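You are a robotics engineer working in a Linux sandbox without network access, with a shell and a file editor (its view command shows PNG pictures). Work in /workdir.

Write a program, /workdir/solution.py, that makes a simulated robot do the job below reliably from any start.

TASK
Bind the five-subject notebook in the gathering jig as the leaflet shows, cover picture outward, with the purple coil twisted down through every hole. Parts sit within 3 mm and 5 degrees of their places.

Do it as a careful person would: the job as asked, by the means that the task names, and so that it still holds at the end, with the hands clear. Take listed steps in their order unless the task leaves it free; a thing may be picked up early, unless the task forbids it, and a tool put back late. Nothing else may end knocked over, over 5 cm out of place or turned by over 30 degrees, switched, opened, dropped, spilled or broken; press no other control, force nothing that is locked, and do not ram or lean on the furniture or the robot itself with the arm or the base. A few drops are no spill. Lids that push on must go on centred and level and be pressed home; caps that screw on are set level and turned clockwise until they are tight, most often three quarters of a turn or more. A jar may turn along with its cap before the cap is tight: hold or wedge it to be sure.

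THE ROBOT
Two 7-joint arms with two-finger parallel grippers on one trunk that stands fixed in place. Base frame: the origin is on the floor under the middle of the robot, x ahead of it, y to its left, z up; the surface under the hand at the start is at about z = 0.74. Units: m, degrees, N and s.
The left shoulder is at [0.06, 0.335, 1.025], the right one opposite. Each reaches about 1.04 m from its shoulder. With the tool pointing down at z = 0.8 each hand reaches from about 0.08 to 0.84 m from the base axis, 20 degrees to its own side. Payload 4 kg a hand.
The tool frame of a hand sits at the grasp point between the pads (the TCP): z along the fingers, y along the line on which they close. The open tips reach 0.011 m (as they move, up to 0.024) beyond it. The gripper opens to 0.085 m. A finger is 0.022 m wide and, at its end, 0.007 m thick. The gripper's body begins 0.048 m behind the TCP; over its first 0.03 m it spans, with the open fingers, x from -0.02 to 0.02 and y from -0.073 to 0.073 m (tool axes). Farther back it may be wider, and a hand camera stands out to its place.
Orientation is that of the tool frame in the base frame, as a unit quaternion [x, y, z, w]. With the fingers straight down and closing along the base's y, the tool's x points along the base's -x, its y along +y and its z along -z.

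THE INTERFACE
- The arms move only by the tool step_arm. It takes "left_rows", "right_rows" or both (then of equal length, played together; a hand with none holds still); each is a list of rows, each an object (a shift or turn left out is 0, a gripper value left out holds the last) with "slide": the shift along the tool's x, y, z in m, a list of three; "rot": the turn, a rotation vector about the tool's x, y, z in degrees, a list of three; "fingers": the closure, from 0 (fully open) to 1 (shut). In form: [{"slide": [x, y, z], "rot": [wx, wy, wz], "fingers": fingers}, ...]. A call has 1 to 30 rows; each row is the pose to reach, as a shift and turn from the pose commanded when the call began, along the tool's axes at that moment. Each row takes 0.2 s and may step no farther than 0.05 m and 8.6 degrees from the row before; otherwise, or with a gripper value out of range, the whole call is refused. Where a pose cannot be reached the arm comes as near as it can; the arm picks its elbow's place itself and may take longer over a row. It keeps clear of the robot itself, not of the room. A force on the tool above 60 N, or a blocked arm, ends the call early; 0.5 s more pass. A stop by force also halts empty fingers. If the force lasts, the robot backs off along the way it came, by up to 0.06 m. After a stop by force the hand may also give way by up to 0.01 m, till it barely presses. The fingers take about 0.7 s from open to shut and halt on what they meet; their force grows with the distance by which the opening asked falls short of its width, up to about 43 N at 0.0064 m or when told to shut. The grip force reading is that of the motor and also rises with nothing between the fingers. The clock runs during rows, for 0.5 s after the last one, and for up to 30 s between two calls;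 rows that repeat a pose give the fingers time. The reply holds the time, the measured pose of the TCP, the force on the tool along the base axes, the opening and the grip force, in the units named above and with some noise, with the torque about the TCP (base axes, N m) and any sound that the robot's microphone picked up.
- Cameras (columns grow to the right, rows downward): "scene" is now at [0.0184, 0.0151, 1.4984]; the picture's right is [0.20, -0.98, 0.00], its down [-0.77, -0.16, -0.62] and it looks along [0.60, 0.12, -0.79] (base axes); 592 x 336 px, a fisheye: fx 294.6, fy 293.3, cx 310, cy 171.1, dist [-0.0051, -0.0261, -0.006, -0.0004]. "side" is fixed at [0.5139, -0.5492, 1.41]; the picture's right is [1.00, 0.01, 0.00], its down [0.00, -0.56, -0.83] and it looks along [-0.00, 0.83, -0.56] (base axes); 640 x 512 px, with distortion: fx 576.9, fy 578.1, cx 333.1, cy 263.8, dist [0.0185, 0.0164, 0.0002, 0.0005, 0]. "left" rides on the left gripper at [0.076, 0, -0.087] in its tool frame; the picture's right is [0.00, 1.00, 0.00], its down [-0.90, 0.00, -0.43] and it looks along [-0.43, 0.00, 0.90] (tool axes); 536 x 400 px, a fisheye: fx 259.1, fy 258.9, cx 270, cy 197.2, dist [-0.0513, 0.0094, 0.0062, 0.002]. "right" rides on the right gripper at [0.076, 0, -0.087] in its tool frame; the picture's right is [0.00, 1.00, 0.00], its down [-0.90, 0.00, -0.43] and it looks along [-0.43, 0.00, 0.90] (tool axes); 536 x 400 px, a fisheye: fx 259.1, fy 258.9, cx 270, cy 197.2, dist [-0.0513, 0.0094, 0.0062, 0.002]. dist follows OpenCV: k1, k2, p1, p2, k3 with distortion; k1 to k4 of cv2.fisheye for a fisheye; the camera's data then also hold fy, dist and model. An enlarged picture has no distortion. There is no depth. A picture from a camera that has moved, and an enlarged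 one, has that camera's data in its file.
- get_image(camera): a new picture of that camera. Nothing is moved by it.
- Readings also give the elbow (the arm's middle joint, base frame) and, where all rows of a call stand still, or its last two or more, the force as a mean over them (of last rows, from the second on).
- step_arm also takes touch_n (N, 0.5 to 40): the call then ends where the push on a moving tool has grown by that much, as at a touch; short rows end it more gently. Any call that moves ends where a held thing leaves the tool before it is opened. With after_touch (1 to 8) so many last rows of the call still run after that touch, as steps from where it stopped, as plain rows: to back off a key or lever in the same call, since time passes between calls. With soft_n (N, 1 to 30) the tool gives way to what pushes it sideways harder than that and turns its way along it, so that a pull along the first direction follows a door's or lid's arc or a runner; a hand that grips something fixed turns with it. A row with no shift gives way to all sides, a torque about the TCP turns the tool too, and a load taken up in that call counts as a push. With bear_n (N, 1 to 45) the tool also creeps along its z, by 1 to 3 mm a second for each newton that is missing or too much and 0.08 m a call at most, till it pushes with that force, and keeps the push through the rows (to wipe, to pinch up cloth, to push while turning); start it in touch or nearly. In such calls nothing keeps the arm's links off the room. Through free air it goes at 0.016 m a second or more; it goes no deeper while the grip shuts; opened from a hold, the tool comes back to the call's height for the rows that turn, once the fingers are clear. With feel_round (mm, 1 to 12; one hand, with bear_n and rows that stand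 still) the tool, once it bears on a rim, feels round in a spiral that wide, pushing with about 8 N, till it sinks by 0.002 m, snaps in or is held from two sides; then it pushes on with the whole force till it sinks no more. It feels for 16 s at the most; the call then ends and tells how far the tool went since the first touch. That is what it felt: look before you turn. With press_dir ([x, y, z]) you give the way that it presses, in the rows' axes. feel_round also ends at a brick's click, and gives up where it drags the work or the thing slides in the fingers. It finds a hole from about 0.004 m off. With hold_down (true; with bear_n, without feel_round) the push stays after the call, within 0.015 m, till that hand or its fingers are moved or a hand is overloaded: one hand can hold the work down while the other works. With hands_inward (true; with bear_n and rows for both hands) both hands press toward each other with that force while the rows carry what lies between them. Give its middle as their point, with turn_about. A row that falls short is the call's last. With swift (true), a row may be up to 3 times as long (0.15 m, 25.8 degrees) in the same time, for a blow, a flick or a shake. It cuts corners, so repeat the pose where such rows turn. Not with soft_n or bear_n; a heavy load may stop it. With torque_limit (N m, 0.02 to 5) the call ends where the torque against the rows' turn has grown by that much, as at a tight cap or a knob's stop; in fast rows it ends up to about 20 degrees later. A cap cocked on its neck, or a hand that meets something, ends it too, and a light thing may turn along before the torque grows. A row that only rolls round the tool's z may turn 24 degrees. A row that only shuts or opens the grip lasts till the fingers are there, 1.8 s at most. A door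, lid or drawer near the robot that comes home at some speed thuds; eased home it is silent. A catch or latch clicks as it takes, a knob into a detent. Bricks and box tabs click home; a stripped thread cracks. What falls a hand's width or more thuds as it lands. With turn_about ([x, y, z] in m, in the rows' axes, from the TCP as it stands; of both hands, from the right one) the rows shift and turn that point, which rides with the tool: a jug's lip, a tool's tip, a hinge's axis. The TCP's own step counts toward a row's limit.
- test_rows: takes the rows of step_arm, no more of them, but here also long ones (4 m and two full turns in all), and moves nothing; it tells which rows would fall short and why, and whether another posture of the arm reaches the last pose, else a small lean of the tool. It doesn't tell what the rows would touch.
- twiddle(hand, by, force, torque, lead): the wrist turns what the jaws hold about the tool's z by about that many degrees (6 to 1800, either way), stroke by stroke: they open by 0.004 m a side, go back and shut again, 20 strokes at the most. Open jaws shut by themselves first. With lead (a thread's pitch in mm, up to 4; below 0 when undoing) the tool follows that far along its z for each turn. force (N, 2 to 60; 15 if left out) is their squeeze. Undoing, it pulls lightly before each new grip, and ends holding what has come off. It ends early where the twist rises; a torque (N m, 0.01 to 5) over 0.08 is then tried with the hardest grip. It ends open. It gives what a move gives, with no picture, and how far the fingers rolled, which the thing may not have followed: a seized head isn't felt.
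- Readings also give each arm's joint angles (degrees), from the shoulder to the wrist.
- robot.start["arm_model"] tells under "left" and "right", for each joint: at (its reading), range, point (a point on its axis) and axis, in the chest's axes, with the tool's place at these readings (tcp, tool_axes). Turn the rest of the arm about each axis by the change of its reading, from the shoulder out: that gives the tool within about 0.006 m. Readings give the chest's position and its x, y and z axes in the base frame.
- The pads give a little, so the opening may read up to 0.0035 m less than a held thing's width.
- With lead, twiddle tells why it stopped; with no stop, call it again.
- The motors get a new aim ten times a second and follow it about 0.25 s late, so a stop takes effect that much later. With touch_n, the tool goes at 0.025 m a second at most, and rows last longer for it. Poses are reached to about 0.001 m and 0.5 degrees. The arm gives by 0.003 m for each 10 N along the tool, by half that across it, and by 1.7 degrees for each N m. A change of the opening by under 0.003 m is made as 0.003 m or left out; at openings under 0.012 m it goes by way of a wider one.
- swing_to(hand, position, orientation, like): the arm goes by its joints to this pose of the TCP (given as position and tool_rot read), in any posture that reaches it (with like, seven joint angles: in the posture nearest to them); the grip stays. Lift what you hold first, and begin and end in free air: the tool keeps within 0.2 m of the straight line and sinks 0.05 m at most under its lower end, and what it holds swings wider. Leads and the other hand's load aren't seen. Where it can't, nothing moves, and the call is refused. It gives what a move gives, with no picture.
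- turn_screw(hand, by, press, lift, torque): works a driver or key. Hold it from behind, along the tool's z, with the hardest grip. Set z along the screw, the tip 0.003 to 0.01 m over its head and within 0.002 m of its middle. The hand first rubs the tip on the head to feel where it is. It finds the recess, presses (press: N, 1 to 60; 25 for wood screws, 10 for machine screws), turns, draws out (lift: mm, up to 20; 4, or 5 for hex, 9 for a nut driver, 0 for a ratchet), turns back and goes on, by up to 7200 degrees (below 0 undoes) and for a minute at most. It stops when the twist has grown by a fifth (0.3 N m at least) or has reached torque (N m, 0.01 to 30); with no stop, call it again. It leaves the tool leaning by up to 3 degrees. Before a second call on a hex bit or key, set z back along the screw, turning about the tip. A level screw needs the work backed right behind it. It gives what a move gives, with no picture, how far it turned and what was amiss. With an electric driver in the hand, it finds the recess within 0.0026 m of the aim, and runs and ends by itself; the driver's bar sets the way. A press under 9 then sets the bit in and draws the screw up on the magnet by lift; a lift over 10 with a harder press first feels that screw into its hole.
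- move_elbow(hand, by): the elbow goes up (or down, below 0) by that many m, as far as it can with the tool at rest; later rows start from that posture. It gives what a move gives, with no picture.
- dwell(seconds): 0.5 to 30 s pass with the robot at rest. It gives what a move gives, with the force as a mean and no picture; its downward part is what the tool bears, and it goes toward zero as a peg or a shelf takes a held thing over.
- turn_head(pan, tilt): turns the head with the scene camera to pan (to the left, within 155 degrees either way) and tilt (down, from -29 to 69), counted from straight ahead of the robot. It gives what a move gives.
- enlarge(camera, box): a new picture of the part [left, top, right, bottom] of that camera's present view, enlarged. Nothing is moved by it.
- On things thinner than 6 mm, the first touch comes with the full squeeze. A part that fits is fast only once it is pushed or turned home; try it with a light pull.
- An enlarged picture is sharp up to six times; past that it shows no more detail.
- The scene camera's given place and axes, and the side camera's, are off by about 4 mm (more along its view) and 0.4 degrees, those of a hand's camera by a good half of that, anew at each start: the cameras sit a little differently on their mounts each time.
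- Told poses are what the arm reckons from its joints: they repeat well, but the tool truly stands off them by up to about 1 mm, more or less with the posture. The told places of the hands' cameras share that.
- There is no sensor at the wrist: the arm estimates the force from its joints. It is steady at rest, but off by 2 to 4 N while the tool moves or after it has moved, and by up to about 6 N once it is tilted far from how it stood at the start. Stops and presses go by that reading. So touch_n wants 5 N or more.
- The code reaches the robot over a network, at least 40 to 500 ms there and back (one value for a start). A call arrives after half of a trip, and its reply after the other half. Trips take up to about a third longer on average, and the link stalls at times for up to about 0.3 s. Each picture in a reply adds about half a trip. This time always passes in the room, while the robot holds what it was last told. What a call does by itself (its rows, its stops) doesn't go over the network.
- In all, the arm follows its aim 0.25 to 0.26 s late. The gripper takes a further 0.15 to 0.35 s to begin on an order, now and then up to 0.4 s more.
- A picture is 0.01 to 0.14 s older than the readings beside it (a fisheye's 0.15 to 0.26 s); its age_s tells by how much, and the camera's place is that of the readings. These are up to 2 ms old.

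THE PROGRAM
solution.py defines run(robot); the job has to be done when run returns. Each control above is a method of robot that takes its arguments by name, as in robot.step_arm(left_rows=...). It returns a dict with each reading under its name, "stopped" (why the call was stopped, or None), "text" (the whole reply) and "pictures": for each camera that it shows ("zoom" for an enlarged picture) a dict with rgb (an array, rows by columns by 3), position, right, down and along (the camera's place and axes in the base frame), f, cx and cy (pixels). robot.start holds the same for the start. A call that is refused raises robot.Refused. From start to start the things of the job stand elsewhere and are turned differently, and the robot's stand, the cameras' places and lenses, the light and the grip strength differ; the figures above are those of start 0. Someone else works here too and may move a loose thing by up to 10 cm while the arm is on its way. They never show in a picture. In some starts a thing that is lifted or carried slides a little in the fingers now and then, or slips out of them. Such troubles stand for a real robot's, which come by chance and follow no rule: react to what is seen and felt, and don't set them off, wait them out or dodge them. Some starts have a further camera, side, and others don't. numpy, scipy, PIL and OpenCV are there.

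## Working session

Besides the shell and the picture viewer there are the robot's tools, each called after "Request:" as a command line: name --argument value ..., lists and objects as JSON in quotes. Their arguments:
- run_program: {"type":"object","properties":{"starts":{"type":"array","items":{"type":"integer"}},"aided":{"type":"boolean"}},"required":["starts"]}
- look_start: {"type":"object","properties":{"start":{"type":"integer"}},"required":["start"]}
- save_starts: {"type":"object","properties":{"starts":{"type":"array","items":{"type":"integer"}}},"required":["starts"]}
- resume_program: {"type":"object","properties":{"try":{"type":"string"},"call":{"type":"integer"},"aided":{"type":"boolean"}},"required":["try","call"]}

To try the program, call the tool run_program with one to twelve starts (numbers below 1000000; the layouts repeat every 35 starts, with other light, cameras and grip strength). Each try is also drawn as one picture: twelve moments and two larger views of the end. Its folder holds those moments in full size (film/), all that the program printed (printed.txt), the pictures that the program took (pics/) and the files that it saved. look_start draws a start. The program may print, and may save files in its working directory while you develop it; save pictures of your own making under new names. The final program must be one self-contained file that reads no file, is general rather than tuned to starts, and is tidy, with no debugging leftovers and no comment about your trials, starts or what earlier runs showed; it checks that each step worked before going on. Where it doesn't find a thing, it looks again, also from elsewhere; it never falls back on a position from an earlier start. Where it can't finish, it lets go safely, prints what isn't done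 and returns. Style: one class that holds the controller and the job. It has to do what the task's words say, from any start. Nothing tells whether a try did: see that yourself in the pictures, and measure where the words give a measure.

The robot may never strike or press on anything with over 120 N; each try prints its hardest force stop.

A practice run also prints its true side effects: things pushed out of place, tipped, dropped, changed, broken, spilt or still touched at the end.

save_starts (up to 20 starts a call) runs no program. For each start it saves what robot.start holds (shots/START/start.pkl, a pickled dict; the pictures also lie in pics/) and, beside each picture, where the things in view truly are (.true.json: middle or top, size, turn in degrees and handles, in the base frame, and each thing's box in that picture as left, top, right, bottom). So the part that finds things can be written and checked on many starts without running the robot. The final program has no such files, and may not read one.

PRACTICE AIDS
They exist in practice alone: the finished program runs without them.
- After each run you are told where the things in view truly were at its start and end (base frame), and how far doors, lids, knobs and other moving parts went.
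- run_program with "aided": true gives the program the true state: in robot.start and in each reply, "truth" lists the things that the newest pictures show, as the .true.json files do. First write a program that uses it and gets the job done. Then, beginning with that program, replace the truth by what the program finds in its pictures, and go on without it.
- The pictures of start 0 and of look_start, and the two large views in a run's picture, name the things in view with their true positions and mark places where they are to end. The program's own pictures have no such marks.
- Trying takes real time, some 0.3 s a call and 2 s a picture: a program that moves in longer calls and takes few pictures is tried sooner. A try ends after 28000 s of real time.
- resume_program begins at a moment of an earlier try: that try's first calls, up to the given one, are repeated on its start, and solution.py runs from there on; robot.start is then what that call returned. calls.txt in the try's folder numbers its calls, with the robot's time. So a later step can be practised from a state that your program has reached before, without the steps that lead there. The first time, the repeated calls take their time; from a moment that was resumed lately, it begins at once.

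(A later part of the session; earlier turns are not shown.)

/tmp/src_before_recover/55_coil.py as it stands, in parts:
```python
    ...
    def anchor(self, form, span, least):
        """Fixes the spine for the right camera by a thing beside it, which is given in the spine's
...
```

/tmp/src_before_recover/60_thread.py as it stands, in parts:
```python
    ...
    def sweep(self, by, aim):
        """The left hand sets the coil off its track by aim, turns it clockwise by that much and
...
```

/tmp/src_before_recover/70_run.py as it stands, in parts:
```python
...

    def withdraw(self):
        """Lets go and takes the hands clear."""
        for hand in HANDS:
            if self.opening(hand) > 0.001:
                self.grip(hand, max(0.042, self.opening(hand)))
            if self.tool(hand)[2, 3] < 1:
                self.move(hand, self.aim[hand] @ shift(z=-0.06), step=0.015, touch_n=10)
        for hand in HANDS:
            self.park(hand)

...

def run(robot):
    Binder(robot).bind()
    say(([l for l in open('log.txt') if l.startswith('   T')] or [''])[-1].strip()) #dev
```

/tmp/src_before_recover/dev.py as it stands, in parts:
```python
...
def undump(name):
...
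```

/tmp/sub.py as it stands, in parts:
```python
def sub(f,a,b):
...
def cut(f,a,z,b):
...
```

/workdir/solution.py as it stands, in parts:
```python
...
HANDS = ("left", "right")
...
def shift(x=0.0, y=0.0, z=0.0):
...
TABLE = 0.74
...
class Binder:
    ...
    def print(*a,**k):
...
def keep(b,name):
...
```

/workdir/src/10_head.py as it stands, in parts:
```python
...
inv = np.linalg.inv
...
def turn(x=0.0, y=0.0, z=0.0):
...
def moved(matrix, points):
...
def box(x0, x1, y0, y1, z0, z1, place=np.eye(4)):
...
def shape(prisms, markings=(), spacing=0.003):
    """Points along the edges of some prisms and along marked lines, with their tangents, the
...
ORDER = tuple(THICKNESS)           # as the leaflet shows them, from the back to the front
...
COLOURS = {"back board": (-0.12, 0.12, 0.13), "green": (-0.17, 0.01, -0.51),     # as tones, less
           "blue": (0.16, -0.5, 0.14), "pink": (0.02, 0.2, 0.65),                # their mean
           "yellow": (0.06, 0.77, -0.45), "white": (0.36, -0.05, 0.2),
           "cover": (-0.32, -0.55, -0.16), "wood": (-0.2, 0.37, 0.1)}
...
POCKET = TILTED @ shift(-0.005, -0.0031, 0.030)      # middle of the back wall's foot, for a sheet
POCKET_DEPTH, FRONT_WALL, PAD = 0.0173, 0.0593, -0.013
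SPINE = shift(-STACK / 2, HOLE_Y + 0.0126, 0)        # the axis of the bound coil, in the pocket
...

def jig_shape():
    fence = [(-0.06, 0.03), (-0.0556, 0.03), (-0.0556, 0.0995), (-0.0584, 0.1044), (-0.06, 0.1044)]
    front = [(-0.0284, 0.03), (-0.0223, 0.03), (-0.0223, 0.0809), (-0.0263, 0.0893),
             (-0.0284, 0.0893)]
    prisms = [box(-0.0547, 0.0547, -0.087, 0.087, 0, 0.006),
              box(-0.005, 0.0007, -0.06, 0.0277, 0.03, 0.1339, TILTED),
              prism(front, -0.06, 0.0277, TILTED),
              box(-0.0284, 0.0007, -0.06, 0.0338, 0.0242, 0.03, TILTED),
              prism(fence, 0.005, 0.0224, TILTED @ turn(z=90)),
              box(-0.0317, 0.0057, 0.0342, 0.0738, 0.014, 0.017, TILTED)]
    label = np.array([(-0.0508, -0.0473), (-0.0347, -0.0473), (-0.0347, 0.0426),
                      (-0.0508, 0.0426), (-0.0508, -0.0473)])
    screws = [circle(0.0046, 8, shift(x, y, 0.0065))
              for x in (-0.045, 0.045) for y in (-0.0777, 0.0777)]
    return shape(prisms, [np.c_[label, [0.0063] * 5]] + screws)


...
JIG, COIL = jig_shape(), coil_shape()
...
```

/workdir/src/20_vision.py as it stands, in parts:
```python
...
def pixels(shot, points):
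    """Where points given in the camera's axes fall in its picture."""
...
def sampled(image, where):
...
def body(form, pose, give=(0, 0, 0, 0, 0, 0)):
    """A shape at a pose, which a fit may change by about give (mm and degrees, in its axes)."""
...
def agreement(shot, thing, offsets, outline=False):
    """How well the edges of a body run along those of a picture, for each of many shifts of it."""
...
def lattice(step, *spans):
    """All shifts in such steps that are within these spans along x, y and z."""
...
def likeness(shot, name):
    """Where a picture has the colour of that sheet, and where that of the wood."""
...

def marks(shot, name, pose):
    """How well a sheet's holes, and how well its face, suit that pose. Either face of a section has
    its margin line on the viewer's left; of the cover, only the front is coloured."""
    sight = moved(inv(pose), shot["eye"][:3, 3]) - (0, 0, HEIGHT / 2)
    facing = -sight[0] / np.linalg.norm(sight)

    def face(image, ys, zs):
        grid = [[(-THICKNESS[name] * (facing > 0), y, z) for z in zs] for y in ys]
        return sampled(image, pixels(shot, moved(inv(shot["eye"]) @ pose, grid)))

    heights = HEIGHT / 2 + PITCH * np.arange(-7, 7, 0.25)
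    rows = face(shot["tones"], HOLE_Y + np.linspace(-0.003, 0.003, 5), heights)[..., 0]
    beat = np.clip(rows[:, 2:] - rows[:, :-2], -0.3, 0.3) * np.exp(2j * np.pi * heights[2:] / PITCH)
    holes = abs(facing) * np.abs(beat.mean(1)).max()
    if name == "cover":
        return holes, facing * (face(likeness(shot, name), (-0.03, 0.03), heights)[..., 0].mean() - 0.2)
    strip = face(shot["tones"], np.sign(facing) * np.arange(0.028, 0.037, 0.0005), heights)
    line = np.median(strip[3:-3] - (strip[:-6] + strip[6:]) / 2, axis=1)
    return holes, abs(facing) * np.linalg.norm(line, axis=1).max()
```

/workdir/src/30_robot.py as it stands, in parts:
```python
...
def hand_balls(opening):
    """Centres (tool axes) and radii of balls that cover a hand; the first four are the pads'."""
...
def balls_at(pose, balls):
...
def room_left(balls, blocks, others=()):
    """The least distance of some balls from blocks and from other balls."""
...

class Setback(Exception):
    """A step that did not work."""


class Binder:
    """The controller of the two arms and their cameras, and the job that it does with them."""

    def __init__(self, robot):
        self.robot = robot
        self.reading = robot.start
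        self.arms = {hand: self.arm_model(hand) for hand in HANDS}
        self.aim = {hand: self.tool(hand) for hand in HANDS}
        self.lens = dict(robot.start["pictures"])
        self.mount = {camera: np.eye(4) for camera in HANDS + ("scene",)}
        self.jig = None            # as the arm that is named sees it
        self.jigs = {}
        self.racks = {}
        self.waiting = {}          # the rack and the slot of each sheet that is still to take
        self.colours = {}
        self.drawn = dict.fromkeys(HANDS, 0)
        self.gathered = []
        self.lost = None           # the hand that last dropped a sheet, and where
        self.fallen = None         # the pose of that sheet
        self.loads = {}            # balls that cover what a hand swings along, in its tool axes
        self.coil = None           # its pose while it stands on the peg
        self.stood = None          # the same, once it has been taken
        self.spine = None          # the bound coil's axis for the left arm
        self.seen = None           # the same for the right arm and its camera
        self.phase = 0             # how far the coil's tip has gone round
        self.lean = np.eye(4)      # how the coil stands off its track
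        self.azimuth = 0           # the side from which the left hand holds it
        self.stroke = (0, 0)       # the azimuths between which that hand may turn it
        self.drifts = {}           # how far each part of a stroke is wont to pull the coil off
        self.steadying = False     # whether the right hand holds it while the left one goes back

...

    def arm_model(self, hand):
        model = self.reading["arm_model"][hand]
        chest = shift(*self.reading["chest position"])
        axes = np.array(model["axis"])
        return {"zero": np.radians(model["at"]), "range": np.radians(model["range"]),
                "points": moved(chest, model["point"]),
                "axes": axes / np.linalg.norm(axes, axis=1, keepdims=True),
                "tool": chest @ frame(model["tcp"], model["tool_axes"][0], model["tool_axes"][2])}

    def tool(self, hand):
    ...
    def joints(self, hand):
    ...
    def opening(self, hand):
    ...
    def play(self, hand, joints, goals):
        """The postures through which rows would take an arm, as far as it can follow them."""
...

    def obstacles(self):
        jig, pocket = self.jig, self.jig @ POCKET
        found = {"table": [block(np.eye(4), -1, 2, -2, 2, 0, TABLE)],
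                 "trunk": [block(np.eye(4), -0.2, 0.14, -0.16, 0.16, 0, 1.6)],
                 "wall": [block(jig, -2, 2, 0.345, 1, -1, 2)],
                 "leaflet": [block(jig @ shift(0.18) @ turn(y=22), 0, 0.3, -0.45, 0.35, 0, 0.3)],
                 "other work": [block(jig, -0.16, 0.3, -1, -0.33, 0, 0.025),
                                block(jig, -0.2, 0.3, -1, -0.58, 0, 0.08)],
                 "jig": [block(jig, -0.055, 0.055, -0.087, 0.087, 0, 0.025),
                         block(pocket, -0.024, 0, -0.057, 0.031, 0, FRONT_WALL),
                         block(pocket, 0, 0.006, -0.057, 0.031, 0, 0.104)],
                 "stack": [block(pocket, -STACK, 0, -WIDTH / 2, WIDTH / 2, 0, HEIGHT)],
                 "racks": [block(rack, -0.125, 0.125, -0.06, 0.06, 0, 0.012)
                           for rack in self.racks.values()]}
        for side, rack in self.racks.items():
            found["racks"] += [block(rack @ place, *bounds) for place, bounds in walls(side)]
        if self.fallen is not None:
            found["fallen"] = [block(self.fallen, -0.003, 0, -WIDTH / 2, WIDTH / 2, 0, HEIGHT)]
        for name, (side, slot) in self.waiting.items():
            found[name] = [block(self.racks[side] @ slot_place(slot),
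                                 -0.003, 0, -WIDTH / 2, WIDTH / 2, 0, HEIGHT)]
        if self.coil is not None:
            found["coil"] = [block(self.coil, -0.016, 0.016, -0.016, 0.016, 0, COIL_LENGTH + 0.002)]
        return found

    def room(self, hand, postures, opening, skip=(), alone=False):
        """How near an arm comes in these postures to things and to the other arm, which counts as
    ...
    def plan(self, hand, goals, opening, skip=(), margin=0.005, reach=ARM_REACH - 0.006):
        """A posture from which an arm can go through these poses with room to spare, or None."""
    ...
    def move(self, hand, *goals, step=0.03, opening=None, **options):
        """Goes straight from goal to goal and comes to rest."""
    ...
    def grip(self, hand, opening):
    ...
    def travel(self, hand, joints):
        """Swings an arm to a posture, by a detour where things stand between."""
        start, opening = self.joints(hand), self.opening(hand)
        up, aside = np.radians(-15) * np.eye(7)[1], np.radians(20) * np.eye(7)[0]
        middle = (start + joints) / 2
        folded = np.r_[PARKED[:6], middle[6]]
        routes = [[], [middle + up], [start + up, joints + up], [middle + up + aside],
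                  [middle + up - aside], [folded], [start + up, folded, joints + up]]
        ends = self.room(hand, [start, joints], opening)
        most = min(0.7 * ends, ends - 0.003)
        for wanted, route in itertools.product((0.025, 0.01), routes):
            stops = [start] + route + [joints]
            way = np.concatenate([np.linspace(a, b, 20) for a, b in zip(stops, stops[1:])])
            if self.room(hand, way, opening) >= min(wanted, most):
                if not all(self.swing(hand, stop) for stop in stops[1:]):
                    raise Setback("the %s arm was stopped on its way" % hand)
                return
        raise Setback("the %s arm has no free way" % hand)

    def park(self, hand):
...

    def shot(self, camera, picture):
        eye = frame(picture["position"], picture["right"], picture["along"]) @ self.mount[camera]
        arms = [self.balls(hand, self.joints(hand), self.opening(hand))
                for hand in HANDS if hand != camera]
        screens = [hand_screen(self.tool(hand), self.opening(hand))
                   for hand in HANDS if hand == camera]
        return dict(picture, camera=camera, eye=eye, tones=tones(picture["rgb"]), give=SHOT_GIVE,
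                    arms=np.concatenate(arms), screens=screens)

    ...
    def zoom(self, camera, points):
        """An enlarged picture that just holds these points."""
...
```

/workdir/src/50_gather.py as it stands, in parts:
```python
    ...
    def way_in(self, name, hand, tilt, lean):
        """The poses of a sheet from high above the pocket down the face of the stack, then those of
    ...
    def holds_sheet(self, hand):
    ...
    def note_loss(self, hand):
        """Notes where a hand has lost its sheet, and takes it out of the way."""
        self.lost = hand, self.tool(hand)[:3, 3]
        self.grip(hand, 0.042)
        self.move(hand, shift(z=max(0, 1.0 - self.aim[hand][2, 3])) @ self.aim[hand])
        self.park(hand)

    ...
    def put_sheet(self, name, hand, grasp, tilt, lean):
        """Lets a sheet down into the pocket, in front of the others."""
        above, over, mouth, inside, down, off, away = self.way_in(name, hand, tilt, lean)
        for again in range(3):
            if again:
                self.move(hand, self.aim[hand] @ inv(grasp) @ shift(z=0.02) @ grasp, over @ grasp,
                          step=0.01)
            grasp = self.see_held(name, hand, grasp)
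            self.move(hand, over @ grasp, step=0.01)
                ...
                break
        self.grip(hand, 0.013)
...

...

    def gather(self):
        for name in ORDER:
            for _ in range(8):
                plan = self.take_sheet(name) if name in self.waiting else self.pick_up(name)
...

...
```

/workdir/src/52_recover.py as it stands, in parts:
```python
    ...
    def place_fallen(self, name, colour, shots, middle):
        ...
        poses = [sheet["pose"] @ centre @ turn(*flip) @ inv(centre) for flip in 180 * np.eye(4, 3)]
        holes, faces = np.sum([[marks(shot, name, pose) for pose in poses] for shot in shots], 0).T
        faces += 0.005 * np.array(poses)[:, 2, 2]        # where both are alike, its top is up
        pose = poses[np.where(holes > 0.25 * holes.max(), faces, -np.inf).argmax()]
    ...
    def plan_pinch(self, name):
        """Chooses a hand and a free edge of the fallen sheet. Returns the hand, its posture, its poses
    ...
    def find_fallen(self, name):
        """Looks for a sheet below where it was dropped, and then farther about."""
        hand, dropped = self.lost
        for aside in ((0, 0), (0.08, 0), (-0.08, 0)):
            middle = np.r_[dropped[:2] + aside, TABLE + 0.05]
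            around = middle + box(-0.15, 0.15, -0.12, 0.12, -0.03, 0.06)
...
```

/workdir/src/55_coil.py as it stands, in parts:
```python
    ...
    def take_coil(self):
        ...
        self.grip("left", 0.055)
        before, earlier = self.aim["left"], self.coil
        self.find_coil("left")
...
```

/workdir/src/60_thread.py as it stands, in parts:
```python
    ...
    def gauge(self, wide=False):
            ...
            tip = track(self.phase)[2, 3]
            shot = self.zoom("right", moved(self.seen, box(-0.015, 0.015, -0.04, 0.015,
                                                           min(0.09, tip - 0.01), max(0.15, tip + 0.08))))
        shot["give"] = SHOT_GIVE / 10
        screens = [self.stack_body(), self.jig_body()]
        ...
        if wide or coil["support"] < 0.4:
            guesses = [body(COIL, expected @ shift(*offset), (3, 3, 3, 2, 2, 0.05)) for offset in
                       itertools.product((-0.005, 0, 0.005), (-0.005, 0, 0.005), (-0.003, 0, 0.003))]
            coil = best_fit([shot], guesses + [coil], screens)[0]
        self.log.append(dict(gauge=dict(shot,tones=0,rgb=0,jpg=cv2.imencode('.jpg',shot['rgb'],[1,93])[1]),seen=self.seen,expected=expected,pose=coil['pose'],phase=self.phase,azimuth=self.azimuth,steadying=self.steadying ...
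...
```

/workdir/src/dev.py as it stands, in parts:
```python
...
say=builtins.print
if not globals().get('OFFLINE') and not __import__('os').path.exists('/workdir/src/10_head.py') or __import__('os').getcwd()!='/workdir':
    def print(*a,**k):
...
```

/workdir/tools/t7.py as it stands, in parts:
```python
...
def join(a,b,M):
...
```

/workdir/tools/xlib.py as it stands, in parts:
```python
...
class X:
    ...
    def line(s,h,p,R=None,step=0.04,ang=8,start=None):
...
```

```bash
cd /workdir; cp -r src /tmp/src_049; python3 - <<'EOF'
exec(open('/tmp/sub.py').read())
sub('30_robot.py','''        ends = self.room(hand, [start, joints], opening)
        most = min(0.7 * ends, ends - 0.003)
        for wanted, route in itertools.product((0.025, 0.01), routes):
''','''        strays = middle + 2 * up + np.random.default_rng(0).normal(0, 0.35, (60, 1, 7))
        strays = np.clip(strays, *(self.arms[hand]["range"] + (0.3, -0.1)).T)
        ends = self.room(hand, [start, joints], opening)
        most = min(0.7 * ends, ends - 0.003)
        for wanted, route in [*itertools.product((0.025, 0.01), routes),
                              *itertools.product((0.01,), strays)]:
''')
sub('30_robot.py','stops = [start] + route + [joints]','stops = [start, *route, joints]')
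sub('30_robot.py','''class Setback(Exception):
    """A step that did not work."""


''','')
sub('30_robot.py','''    """The controller of the two arms and their cameras, and the job that it does with them."""''',
'''    """The controller of the two arms and their cameras, and the job that it does with them.
    A step that cannot be made to work raises a RuntimeError that tells why."""''')
sub('30_robot.py','''        self.lost = None           # the hand that last dropped a sheet, and where
''','''        self.lost = None           # where a sheet last left the fingers
''')
sub('50_gather.py','self.lost = hand, self.tool(hand)[:3, 3]','self.lost = self.tool(hand)[:3, 3]')
sub('52_recover.py','''        hand, dropped = self.lost
''','''        hand = "left" if self.lost[1] > 0.1 else "right"
''')
sub('52_recover.py','np.r_[dropped[:2] + aside','np.r_[self.lost[:2] + aside')
cut('70_run.py','    def withdraw(self):','def run(robot):','''    def lower(self, hand):
        """Lowers what a hand still holds till it touches, as far as the arm has room."""
        for depth in np.arange(self.aim[hand][2, 3] - TABLE, 0, -0.01):
            low = shift(z=-depth) @ self.aim[hand]
            postures = self.play(hand, self.joints(hand), [low])
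            if postures and self.room(hand, postures, 0.042) > 0:
                self.move(hand, low, step=0.01, touch_n=5)
                return

    def withdraw(self):
        """Lets go and takes the hands clear."""
        self.loads = {}
        for hand in HANDS:
            if self.holds_sheet(hand):
                self.lower(hand)
            if self.opening(hand) > 0.001:
                self.grip(hand, max(0.042, self.opening(hand)))
            if self.tool(hand)[2, 3] < 1:
                self.move(hand, self.aim[hand] @ shift(z=-0.06), step=0.015, touch_n=10)
        for hand in HANDS:
            self.park(hand)

    def bind(self):
        """Does the steps of the job; whatever stops one of them, the hands are taken clear."""
        steps = {"finding the things": self.survey, "gathering the sheets": self.gather,
                 "twisting the coil in": self.thread, "the last check": self.finish}
        for number, step in enumerate(steps.values()):
            try:
                step()
                keep(self,step.__name__) #dev
            except Exception as reason:
                print("Not done: %s (%s)." % (", ".join(list(steps)[number:]), reason))
                print("SETBACK",reason,self.reading['time_s']); print(__import__('traceback').format_exc()); keep(self,'end') #dev
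                break
        else:
            print("The notebook is bound.")
        try:
            self.withdraw()
        except (RuntimeError, self.robot.Refused) as reason:
            print("The hands could not be parked (%s)." % reason)
            print("NOPARK",reason) #dev


''')
EOF
sed -i 's/Setback/RuntimeError/g' src/*.py tools/*.py
cat > mkfinal.sh <<'EOF'
#!/bin/bash
cd /workdir/src; cat [0-9]*.py | grep -v '#dev$' > ${1:-../solution.py}; python3 -c "import ast,sys;ast.parse(open('${1:-../solution.py}').read())"; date
EOF
chmod +x mkfinal.sh; ./mkfinal.sh /tmp/final.py; wc /tmp/final.py; awk 'length>100{print FILENAME": "FNR": "length}' /tmp/final.py | wc -l; awk 'length>100{print length}' /tmp/final.py | sort -n | uniq -c; python3 -m pyflakes /tmp/final.py; python3 -m pycodestyle --version; python3 -m pylint --version; which ruff flake8; grep -n "#" /tmp/final.py | grep -v "# -----" | cut -c1-140
```

```text
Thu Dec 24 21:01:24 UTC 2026
 1821 11600 94887 /tmp/final.py
36
     10 101
      4 102
      6 103
      6 104
      4 105
      4 106
      1 107
      1 110
145:LEAN = 10.0                        # the pocket of the jig and the slots of the racks lean back
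146:WIDTH, HEIGHT = 0.105, 0.148       # of every sheet
152:ORDER = tuple(THICKNESS)           # as the leaflet shows them, from the back to the front
154:COLOURS = {"back board": (-0.12, 0.12, 0.13), "green": (-0.17, 0.01, -0.51),     # as tones, less
155:           "blue": (0.16, -0.5, 0.14), "pink": (0.02, 0.2, 0.65),                # their mean
160:POCKET = TILTED @ shift(-0.005, -0.0031, 0.030)      # middle of the back wall's foot, for a sheet
162:SPINE = shift(-STACK / 2, HOLE_Y + 0.0126, 0)        # the axis of the bound coil, in the pocket
163:COVER_PLACE = inv(SPINE) @ shift(THICKNESS["cover"] - STACK)         # as seen from that axis
164:FINISH = -16 * 360                 # the phase of the coil's tip once it is through every hole
165:COIL_GRIP = 0.027                  # the opening asked of fingers that hold the coil
166:LIFTS = ((-0.01, 0.05, 0.025), (0, 0, 0.012))        # the way of the coil to the top of the spine
167:TIP = 0.024                        # how far the shut fingers reach beyond the TCP
168:PINCH = 0.02                       # their opening on the way to a fallen sheet
169:BITE = 0.018                       # how far the fingers reach over the top edge of a sheet
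171:PEG = shift(-0.097, 0, 0.0128)                       # the coil's foot, in the left rack
253:              (SHEETS["cover"], COVER_PLACE))        # the filled jig, as seen from the coil's axis
258:WIRE_TONE = np.array([-0.5, 0, 1])           # the coil's wire is dark and purple
485:    return angles[np.cumsum(purple - (on + off) / 2).argmax()] - 2.3     # less the rim of its end
557:MEETING = np.array([0.5, 0, 1.1])  # where a sheet is passed from hand to hand
632:        self.jig = None            # as the arm that is named sees it
635:        self.waiting = {}          # the rack and the slot of each sheet that is still to take
639:        self.lost = None           # where a sheet last left the fingers
640:        self.fallen = None         # the pose of that sheet
641:        self.loads = {}            # balls that cover what a hand swings along, in its tool axes
642:        self.coil = None           # its pose while it stands on the peg
643:        self.stood = None          # the same, once it has been taken
644:        self.spine = None          # the bound coil's axis for the left arm
645:        self.seen = None           # the same for the right arm and its camera
646:        self.phase = 0             # how far the coil's tip has gone round
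647:        self.lean = np.eye(4)      # how the coil stands off its track
648:        self.azimuth = 0           # the side from which the left hand holds it
649:        self.stroke = (0, 0)       # the azimuths between which that hand may turn it
650:        self.drifts = {}           # how far each part of a stroke is wont to pull the coil off
651:        self.steadying = False     # whether the right hand holds it while the left one goes back
906:            upright[1] = np.radians(-5)                  # keeps the elbow in, off the wall
1322:        faces += 0.005 * np.array(poses)[:, 2, 2]        # where both are alike, its top is up
1344:        spins = spins[np.abs(spins[:, :, 0] @ self.lens["scene"]["along"]) > 0.6]    # in plain view
1396:            for colour in [name] + ["white"] * (name == "cover"):        # its back is white
python3.13: No module named pyflakes
python3.13: No module named pycodestyle
python3.13: No module named pylint
which: no ruff in (/usr/local/sbin:/usr/local/bin:/usr/sbin:/usr/bin:/sbin:/bin)
which: no flake8 in (/usr/local/sbin:/usr/local/bin:/usr/sbin:/usr/bin:/sbin:/bin)
```

```bash
cd /workdir; cat > tools/lint.py <<'EOF'
import ast,sys,builtins,re
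src=open(sys.argv[1]).read(); tree=ast.parse(src)
loads={n.id for n in ast.walk(tree) if isinstance(n,ast.Name) and isinstance(n.ctx,ast.Load)}
attrs={n.attr for n in ast.walk(tree) if isinstance(n,ast.Attribute) and isinstance(n.ctx,ast.Load)}
top=set()
for n in tree.body:
    if isinstance(n,(ast.FunctionDef,ast.ClassDef)): top.add(n.name)
    elif isinstance(n,ast.Assign): top|={m.id for t in n.targets for m in ast.walk(t) if isinstance(m,ast.Name)}
    elif isinstance(n,(ast.Import,ast.ImportFrom)): top|={(a.asname or a.name) for a in n.names}
print('unused top',top-loads)
cls=[n for n in tree.body if isinstance(n,ast.ClassDef)]; print('classes',[c.name for c in cls])
meth={m.name for m in cls[0].body if isinstance(m,ast.FunctionDef)}; print('unused methods',meth-attrs)
st={n.attr for n in ast.walk(tree) if isinstance(n,ast.Attribute) and isinstance(n.ctx,ast.Store) and getattr(n.value,'id','')=='self'}
ld={n.attr for n in ast.walk(tree) if isinstance(n,ast.Attribute) and isinstance(n.ctx,ast.Load) and getattr(n.value,'id','')=='self'}
print('attrs never read',st-ld,'never set',ld-st-meth)
fns=[n for n in tree.body if isinstance(n,ast.FunctionDef)]+[m for m in cls[0].body if isinstance(m,ast.FunctionDef)]
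for f in fns:
    s={n.id for n in ast.walk(f) if isinstance(n,ast.Name) and isinstance(n.ctx,ast.Store)}|{a.arg for n in ast.walk(f) if isinstance(n,ast.arguments) for a in n.args+([n.vararg] if n.vararg else [])+([n.kwarg] if n.kwarg else [])}|{n.name for n in ast.walk(f) if isinstance(n,(ast.FunctionDef,ast.ExceptHandler)) and n is not f and n.name}
    l={n.id for n in ast.walk(f) if isinstance(n,ast.Name) and isinstance(n.ctx,ast.Load)}
    if s-l-{'_','self'}: print(f.name,'unused',s-l-{'_','self'})
    if l-s-top-set(dir(builtins)): print(f.name,'UNDEFINED',l-s-top-set(dir(builtins)))
    if s&top: print(f.name,'shadows',s&top)
print('no doc:',[f.name for f in fns if not ast.get_docstring(f) and f.end_lineno-f.lineno>6])
for i,l in enumerate(src.split('\n')):
    if len(l)>100 or l!=l.rstrip(): print(i+1,len(l),l)
EOF
python3 tools/lint.py /tmp/final.py
```

```text
unused top {'PAD', 'run'}
classes ['Binder']
unused methods {'__init__'}
attrs never read set() never set set()
fit shadows {'marks'}
move UNDEFINED {'step', 'opening'}
put_sheet unused {'above'}
take_coil unused {'before'}
no doc: ['jig_shape', '__init__', 'arm_model', 'obstacles', 'shot', 'gather']
282 101     red, green, blue = np.moveaxis(np.log(cv2.GaussianBlur(np.float32(rgb), (0, 0), 0.8) + 20), 2, 0)
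415 104     across, down = (cv2.Sobel(shot["tones"], cv2.CV_32F, *way, scale=1 / 8) for way in ((1, 0), (0, 1)))
424 110     points = moved(into @ thing["pose"], thing["points"][seen[::every]]) + (offsets @ into[:3, :3].T)[:, None]
440 103     scores = np.array([agreement(shot, body(form, shift(*middle) @ turn(z=yaw)), offsets, outline=True)
453 103     return np.median(sampled(shot["tones"], pixels(shot, moved(inv(shot["eye"]), face[None]))), (0, 1))
522 104             scores += facing * np.where(inside[:, None], sheet - 0.2 - 0.8 * wood, -1.5 * sheet).mean(0)
546 104         return holes, facing * (face(likeness(shot, name), (-0.03, 0.03), heights)[..., 0].mean() - 0.2)
570 103     return np.array([(x, side * y, z, r) for x, y, z, r in pairs for side in (1, -1)] + singles) / 1000
718 104         return np.r_[balls, np.c_[np.linspace(points[5], points[3], 6), [0.055] + [0.05] * 4 + [0.062]],
884 101         """Takes an open hand to the first of these poses that it can reach, and gives its number."""
1004 101         gaps = np.array([COLOURS[name] for name in ORDER])[:, None] - (colours - np.mean(colours, 0))
1017 104         gaps = {other: np.linalg.norm((colour - self.colours[other]) * (0.3, 1, 1)) for other in rivals}
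1194 105             guesses += [body(form, start, (3, 0.3, 3, 1, 4, 1)) for start in (pose, shift(*best) @ pose)]
1267 101         first push feels for the fence; the others stop just short, as squeezed sheets spring out."""
1310 103         """The pose of a fallen sheet that shows that colour near middle in these pictures, or None."""
1347 102             room = room_left(balls_at(pinch, hand_balls(0.02)), (), balls_at(grasp, hand_balls(0.03)))
1356 102                 met = [self.plan(hand, [place @ pose @ shift(z=z) for z in depths], 0.03, margin=0.04)
1357 106                        for hand, pose, depths in ((giver, pinch, (0, -0.06)), (taker, grasp, (-0.06, 0)))]
1363 103         """Chooses a hand and a free edge of the fallen sheet. Returns the hand, its posture, its poses
1364 101         down to the edge, its grasp, the postures of a handover if it takes one, and the delivery."""
1365 105         blocks = [part for kind, parts in self.obstacles().items() for part in parts if kind != "fallen"]
1376 105                 options.append((abs(pitch) + abs(lean) / 5 - 1500 * min(room, 0.012) - 25 * bool(direct),
1379 107         for (_, way, pinch, direct), hand in itertools.product(sorted(options, key=lambda o: o[0]), HANDS):
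1435 102         """Draws a fallen sheet out by a free edge, passes it to the other hand unless that is its top
1438 104         hand, joints, (above, out, tool), pinch, met, (ready, grasp, tilt, lean) = self.plan_pinch(name)
1476 101         """The left tool's poses from before the coil, with it up off the peg, to above the spine."""
1534 101         if not any(self.anchor(form, span + 0.002 * again, 0.8 - 0.1 * again) for again in range(3)):
1553 106         postures = [joints for joints in self.postures("right", ready) if self.play("right", joints, way)]
1557 101         self.travel("right", min(postures, key=lambda joints: abs(joints[6]) + 0.3 * abs(joints[2])))
1585 106                                                            min(0.09, tip - 0.01), max(0.15, tip + 0.08))))
1597 101                        itertools.product((-0.005, 0, 0.005), (-0.005, 0, 0.005), (-0.003, 0, 0.003))]
1663 101         """The right tool's poses from the coil to where a fingertip stands just before the cover."""
1671 103         """The right hand leaves the coil to the holes and keeps the tip from pushing the cover off."""
1700 106                 raise RuntimeError("the coil's tip does not go through hole %d" % (1 - self.phase // 360))
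1703 102         """Tells whether the coil, let go, is all the way in, and it and the cover in their places."""
1751 105                 self.sweep(max(-60, self.azimuth - self.stroke[0], self.phase), shift(0, 0.0003, 0.0003))
```

```bash
cd /workdir; python3 - <<'EOF'
exec(open('/tmp/sub.py').read())
sub('10_head.py','POCKET_DEPTH, FRONT_WALL, PAD = 0.0173, 0.0593, -0.013','POCKET_DEPTH, FRONT_WALL = 0.0173, 0.0593')
sub('10_head.py','''def jig_shape():
''','''def jig_shape():
    """The plate, the walls, the floor, the fence and the coil's pad, with label and screws."""
''')
V='20_vision.py'
sub(V,'''    red, green, blue = np.moveaxis(np.log(cv2.GaussianBlur(np.float32(rgb), (0, 0), 0.8) + 20), 2, 0)
''','''    smooth = cv2.GaussianBlur(np.float32(rgb), (0, 0), 0.8)
    red, green, blue = np.moveaxis(np.log(smooth + 20), 2, 0)
''')
sub(V,'''    across, down = (cv2.Sobel(shot["tones"], cv2.CV_32F, *way, scale=1 / 8) for way in ((1, 0), (0, 1)))
''','''    across, down = (cv2.Sobel(shot["tones"], cv2.CV_32F, *way, scale=1 / 8)
                    for way in ((1, 0), (0, 1)))
''')
sub(V,'''    points = moved(into @ thing["pose"], thing["points"][seen[::every]]) + (offsets @ into[:3, :3].T)[:, None]
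''','''    points = moved(into @ thing["pose"], thing["points"][seen[::every]])
    points = points + (offsets @ into[:3, :3].T)[:, None]
''')
sub(V,'''    scores = np.array([agreement(shot, body(form, shift(*middle) @ turn(z=yaw)), offsets, outline=True)
                       for yaw in yaws])
''','''    guesses = [body(form, shift(*middle) @ turn(z=yaw)) for yaw in yaws]
    scores = np.array([agreement(shot, guess, offsets, outline=True) for guess in guesses])
''')
sub(V,'''    return np.median(sampled(shot["tones"], pixels(shot, moved(inv(shot["eye"]), face[None]))), (0, 1))
''','''    where = pixels(shot, moved(inv(shot["eye"]), face[None]))
    return np.median(sampled(shot["tones"], where), (0, 1))
''')
sub(V,'''            scores += facing * np.where(inside[:, None], sheet - 0.2 - 0.8 * wood, -1.5 * sheet).mean(0)
''','''            gains = np.where(inside[:, None], sheet - 0.2 - 0.8 * wood, -1.5 * sheet)
            scores += facing * gains.mean(0)
''')
sub(V,'''        return holes, facing * (face(likeness(shot, name), (-0.03, 0.03), heights)[..., 0].mean() - 0.2)
''','''        coloured = face(likeness(shot, name), (-0.03, 0.03), heights)[..., 0].mean()
        return holes, facing * (coloured - 0.2)
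''')
sub(V,'def marks(shot, name, pose):','def print_marks(shot, name, pose):'.replace('print_marks','hallmarks'))
sub('52_recover.py','''        holes, faces = np.sum([[marks(shot, name, pose) for pose in poses] for shot in shots], 0).T
''','''        holes, faces = sum(np.array([hallmarks(shot, name, pose) for pose in poses])
                           for shot in shots).T
''')
R='30_robot.py'
sub(R,'''    return np.array([(x, side * y, z, r) for x, y, z, r in pairs for side in (1, -1)] + singles) / 1000
''','''    mirrored = [(x, side * y, z, r) for x, y, z, r in pairs for side in (1, -1)]
    return np.array(mirrored + singles) / 1000
''')
sub(R,'''        return np.r_[balls, np.c_[np.linspace(points[5], points[3], 6), [0.055] + [0.05] * 4 + [0.062]],
                     np.c_[np.linspace(points[3], points[1], 7)[1:5], [0.055] * 4]]
''','''        forearm = np.c_[np.linspace(points[5], points[3], 6), [0.055] + [0.05] * 4 + [0.062]]
        upper_arm = np.c_[np.linspace(points[3], points[1], 7)[1:5], [0.055] * 4]
        return np.r_[balls, forearm, upper_arm]
''')
sub(R,'"""Takes an open hand to the first of these poses that it can reach, and gives its number."""','"""Takes an open hand to the first of these poses in its reach, and gives its number."""')
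sub(R,'''    def arm_model(self, hand):
''','''    def arm_model(self, hand):
        """The joints of an arm and its tool in the base frame, as they stand at the start."""
''')
sub(R,'''    def obstacles(self):
''','''    def obstacles(self):
        """The blocks that stand for each thing in the room."""
''')
sub(R,'''    def shot(self, camera, picture):
''','''    def shot(self, camera, picture):
        """A picture with its tones, the pose of its camera and what of the robot hides things."""
''')
S='40_survey.py'
sub(S,'''        gaps = np.array([COLOURS[name] for name in ORDER])[:, None] - (colours - np.mean(colours, 0))
''','''        wanted = np.array([COLOURS[name] for name in ORDER])
        gaps = wanted[:, None] - (colours - np.mean(colours, 0))
''')
sub(S,'''        gaps = {other: np.linalg.norm((colour - self.colours[other]) * (0.3, 1, 1)) for other in rivals}
''','''        gaps = {other: np.linalg.norm((colour - self.colours[other]) * (0.3, 1, 1))
                for other in rivals}
''')
G='50_gather.py'
sub(G,'''            guesses += [body(form, start, (3, 0.3, 3, 1, 4, 1)) for start in (pose, shift(*best) @ pose)]
''','''            guesses += [body(form, start, (3, 0.3, 3, 1, 4, 1))
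                        for start in (pose, shift(*best) @ pose)]
''')
sub(G,'''        first push feels for the fence; the others stop just short, as squeezed sheets spring out."""''',
'''        first push feels for the fence; the others stop just short, so as not to squeeze them."""''')
sub(G,'above, over, mouth, inside, down, off, away = self.way_in(name, hand, tilt, lean)','over, mouth, inside, down, off, away = self.way_in(name, hand, tilt, lean)[1:]')
sub(G,'''    def gather(self):
''','''    def gather(self):
        """Stands the sheets in the pocket in the leaflet's order."""
''')
C='52_recover.py'
sub(C,'"""The pose of a fallen sheet that shows that colour near middle in these pictures, or None."""','"""The pose of a fallen sheet that shows that colour near middle, or None."""')
sub(C,'''            room = room_left(balls_at(pinch, hand_balls(0.02)), (), balls_at(grasp, hand_balls(0.03)))
''','''            room = room_left(balls_at(pinch, hand_balls(0.02)), (),
                             balls_at(grasp, hand_balls(0.03)))
''')
sub(C,'''                met = [self.plan(hand, [place @ pose @ shift(z=z) for z in depths], 0.03, margin=0.04)
                       for hand, pose, depths in ((giver, pinch, (0, -0.06)), (taker, grasp, (-0.06, 0)))]
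''','''                ways = {giver: [place @ pinch, place @ pinch @ shift(z=-0.06)],
                        taker: [place @ grasp @ shift(z=-0.06), place @ grasp]}
                met = [self.plan(hand, way, 0.03, margin=0.04) for hand, way in ways.items()]
''')
sub(C,'''        """Chooses a hand and a free edge of the fallen sheet. Returns the hand, its posture, its poses
        down to the edge, its grasp, the postures of a handover if it takes one, and the delivery."""
        blocks = [part for kind, parts in self.obstacles().items() for part in parts if kind != "fallen"]
''','''        """Chooses a hand and a free edge of the fallen sheet. Returns the hand, its posture, its
        way to the edge, its grasp, the postures of a handover if it takes one, and the delivery."""
        blocks = [part for kind, parts in self.obstacles().items() if kind != "fallen"
                  for part in parts]
''')
sub(C,'''                options.append((abs(pitch) + abs(lean) / 5 - 1500 * min(room, 0.012) - 25 * bool(direct),
                                [shift(z=max(0.08, 1 - out[2, 3])) @ out, out, tool],
''','''                cost = abs(pitch) + abs(lean) / 5 - 1500 * min(room, 0.012) - 25 * bool(direct)
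                options.append((cost, [shift(z=max(0.08, 1 - out[2, 3])) @ out, out, tool],
''')
sub(C,'''        for (_, way, pinch, direct), hand in itertools.product(sorted(options, key=lambda o: o[0]), HANDS):
''','''        options.sort(key=lambda option: option[0])
        for (_, way, pinch, direct), hand in itertools.product(options, HANDS):
''')
sub(C,'''        """Draws a fallen sheet out by a free edge, passes it to the other hand unless that is its top
        edge, and carries it over the jig. Returns what take_sheet does."""''','''        """Draws a fallen sheet out by a free edge, passes it to the other hand unless that is its
        top edge, and carries it over the jig. Returns what take_sheet does."""''')
sub(C,'''        hand, joints, (above, out, tool), pinch, met, (ready, grasp, tilt, lean) = self.plan_pinch(name)
''','''        hand, joints, (above, out, tool), pinch, met, delivery = self.plan_pinch(name)
        ready, grasp, tilt, lean = delivery
''')
K='55_coil.py'
sub(K,'''"""The left tool's poses from before the coil, with it up off the peg, to above the spine."""''','''"""The left tool's poses from before the coil, with it off the peg, to above the spine."""''')
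sub(K,'''        if not any(self.anchor(form, span + 0.002 * again, 0.8 - 0.1 * again) for again in range(3)):
''','''        if not any(self.anchor(form, span + 0.002 * again, 0.8 - 0.1 * again)
                   for again in range(3)):
''')
sub(K,'''        postures = [joints for joints in self.postures("right", ready) if self.play("right", joints, way)]
''','''        postures = [joints for joints in self.postures("right", ready)
                    if self.play("right", joints, way)]
''')
sub(K,'''        self.travel("right", min(postures, key=lambda joints: abs(joints[6]) + 0.3 * abs(joints[2])))
''','''        postures.sort(key=lambda joints: abs(joints[6]) + 0.3 * abs(joints[2]))
        self.travel("right", postures[0])
''')
sub(K,'before, earlier = self.aim["left"], self.coil','earlier = self.coil')
T='60_thread.py'
sub(T,'''            shot = self.zoom("right", moved(self.seen, box(-0.015, 0.015, -0.04, 0.015,
                                                           min(0.09, tip - 0.01), max(0.15, tip + 0.08))))
''','''            low, high = min(0.09, tip - 0.01), max(0.15, tip + 0.08)
            shot = self.zoom("right", moved(self.seen, box(-0.015, 0.015, -0.04, 0.015, low, high)))
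''')
sub(T,'''            guesses = [body(COIL, expected @ shift(*offset), (3, 3, 3, 2, 2, 0.05)) for offset in
                       itertools.product((-0.005, 0, 0.005), (-0.005, 0, 0.005), (-0.003, 0, 0.003))]
''','''            guesses = [body(COIL, expected @ shift(*offset), (3, 3, 3, 2, 2, 0.05))
                       for offset in lattice(1, 1, 1, 1) * (0.005, 0.005, 0.003)]
''')
sub(T,'''"""The right tool's poses from the coil to where a fingertip stands just before the cover."""''','''"""The right tool's poses from the coil to where a fingertip stands before the cover."""''')
sub(T,'"""The right hand leaves the coil to the holes and keeps the tip from pushing the cover off."""','"""The right hand leaves the coil to the holes and keeps the cover from being pushed off."""'.replace('from being pushed off','in its place'))
sub(T,'''                raise RuntimeError("the coil's tip does not go through hole %d" % (1 - self.phase // 360))
''','''                raise RuntimeError("the coil does not pass hole %d" % (1 - self.phase // 360))
''')
sub(T,'"""Tells whether the coil, let go, is all the way in, and it and the cover in their places."""','"""Tells whether the coil, let go, is home in its place, and whether the cover is in line."""'.replace('is home in its place','is home'))
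sub(T,'''                self.sweep(max(-60, self.azimuth - self.stroke[0], self.phase), shift(0, 0.0003, 0.0003))
''','''                by = max(-60, self.azimuth - self.stroke[0], self.phase)
                self.sweep(by, shift(0, 0.0003, 0.0003))
''')
EOF
grep -n "marks(" src/*.py tools/*.py | cut -c1-120; ./mkfinal.sh /tmp/final.py; python3 tools/lint.py /tmp/final.py; python3 - <<'EOF'
exec(open('/workdir/tools/lib.py').read())
print(np.allclose(lattice(1,1,1,1)*(0.005,0.005,0.003),list(itertools.product((-0.005, 0, 0.005), (-0.005, 0, 0.005), (-0.003, 0, 0.003)))))
b=Binder.__new__(Binder); b.__dict__.update(undump('/workdir/runs/048_start221/bad1.pkl')); b.reading=b.last
b.swing=lambda h,j: print(np.degrees(j).round()) or True
b.travel('left',np.radians([-21,25,-37,101,-66,56,115]))
b.move=lambda h,*p,**k: print(p[0][:3,3],k)
b.loads={}; b.lower('left')
EOF
```

```text
src/20_vision.py:41:def find_marks(shot, centres, normals, reach, wire):
src/20_vision.py:124:            found, clear = find_marks(shot, centres, normals, max(1.5, reach * per_mm),
src/20_vision.py:283:def hallmarks(shot, name, pose):
src/52_recover.py:16:        holes, faces = sum(np.array([hallmarks(shot, name, pose) for pose in poses])
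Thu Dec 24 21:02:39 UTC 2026
unused top {'run'}
classes ['Binder']
unused methods {'__init__'}
attrs never read set() never set set()
move UNDEFINED {'step', 'opening'}
no doc: ['__init__']
True
[-12.  -8.  -4. 115. -28.  13.  90.]
[-21.  25. -37. 101. -66.  56. 115.]
[0.6307 0.3179 0.8   ] {'step': 0.01, 'touch_n': 5}
```

```bash
cd /workdir; ls runs/049_start288/pics | head -8; ls runs/049_start288/film; python3 - <<'EOF'
import cv2,glob,numpy as np
ims=[]
for s in range(288,300):
    f=sorted(glob.glob(f'/workdir/runs/049_start{s}/pics/*zoom.png'))[0]
    im=cv2.imread(f); h,w=im.shape[:2]
    ims.append(cv2.resize(im[:h//2,w//6:w*5//6],(420,315),interpolation=cv2.INTER_CUBIC))
M=np.concatenate([np.concatenate(ims[i:i+4],1) for i in range(0,12,4)],0)
cv2.imwrite('/workdir/v/a.png',(255*(M/255.)**.75).astype(np.uint8))
EOF
```

```text
000_left.json
000_left.png
000_right.json
000_right.png
000_scene.json
000_scene.png
000_side.json
000_side.png
00_0s.png
01_62s.png
02_135s.png
03_230s.png
04_323s.png
05_408s.png
06_570s.png
07_714s.png
08_848s.png
09_1073s.png
10_1304s.png
11_1414s.png
```

View /workdir/v/a.png

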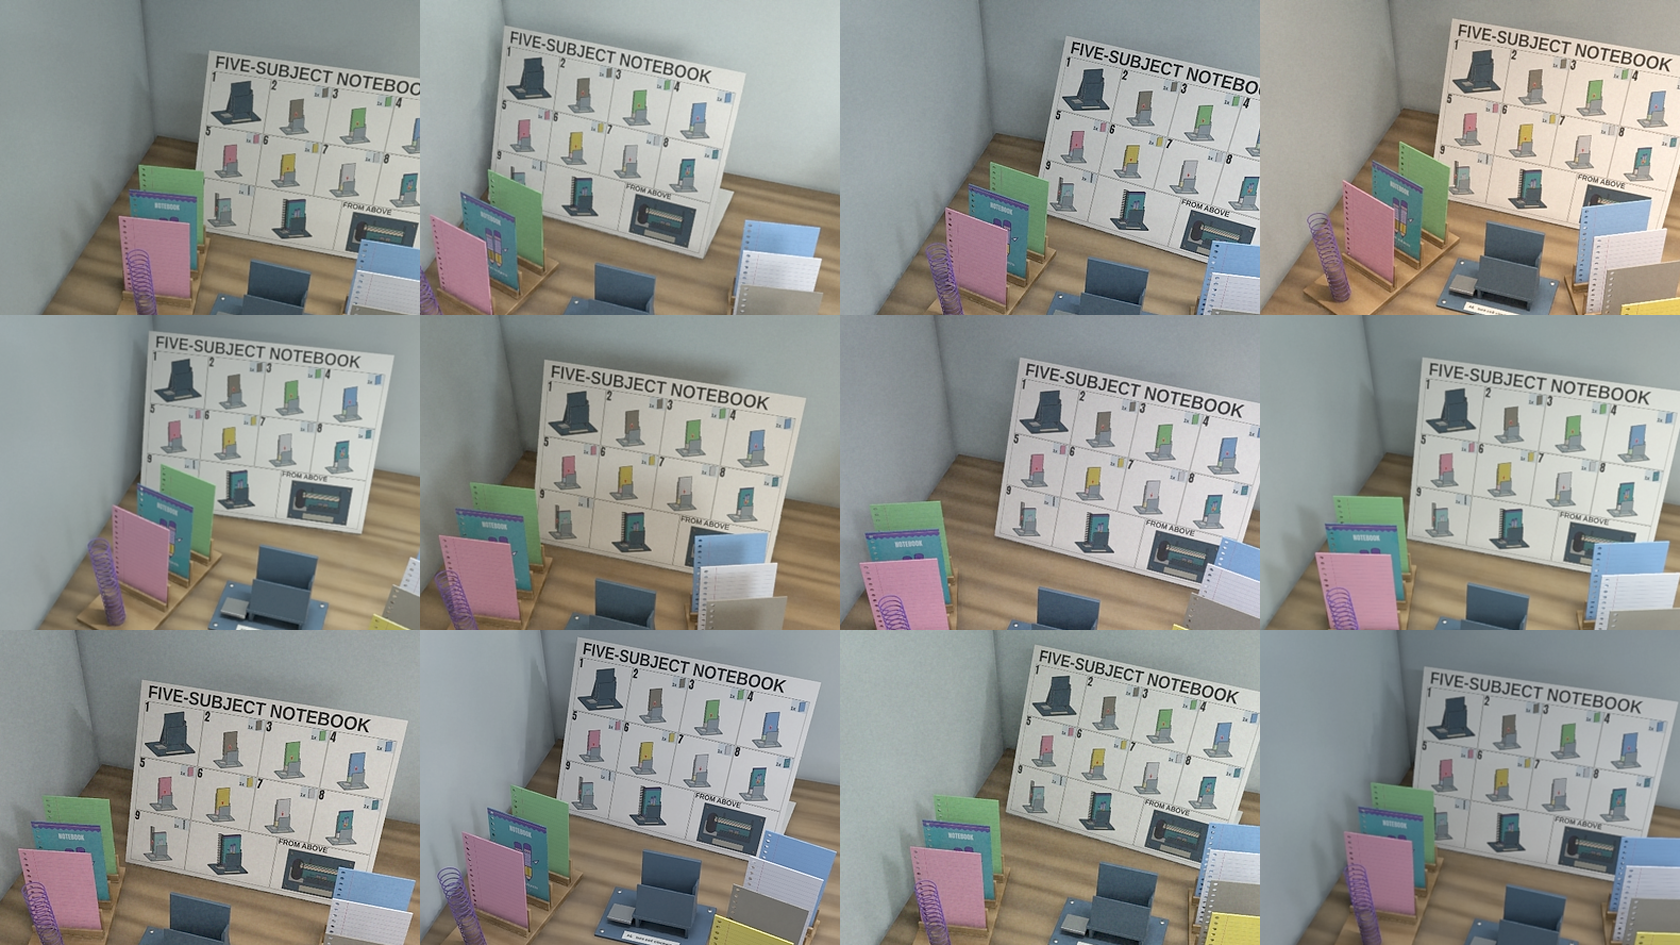

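```bash
cd /workdir; ./mkfinal.sh; grep -c "" solution.py; grep -n "print(\|open(\|pickle\|#dev\|truth" solution.py; cp solution.py /tmp/final_050.py
```

```text
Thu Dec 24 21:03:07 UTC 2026
1847
1836:                print("Not done: %s (%s)." % (", ".join(list(steps)[number:]), reason))
1839:            print("The notebook is bound.")
1843:            print("The hands could not be parked (%s)." % reason)
```

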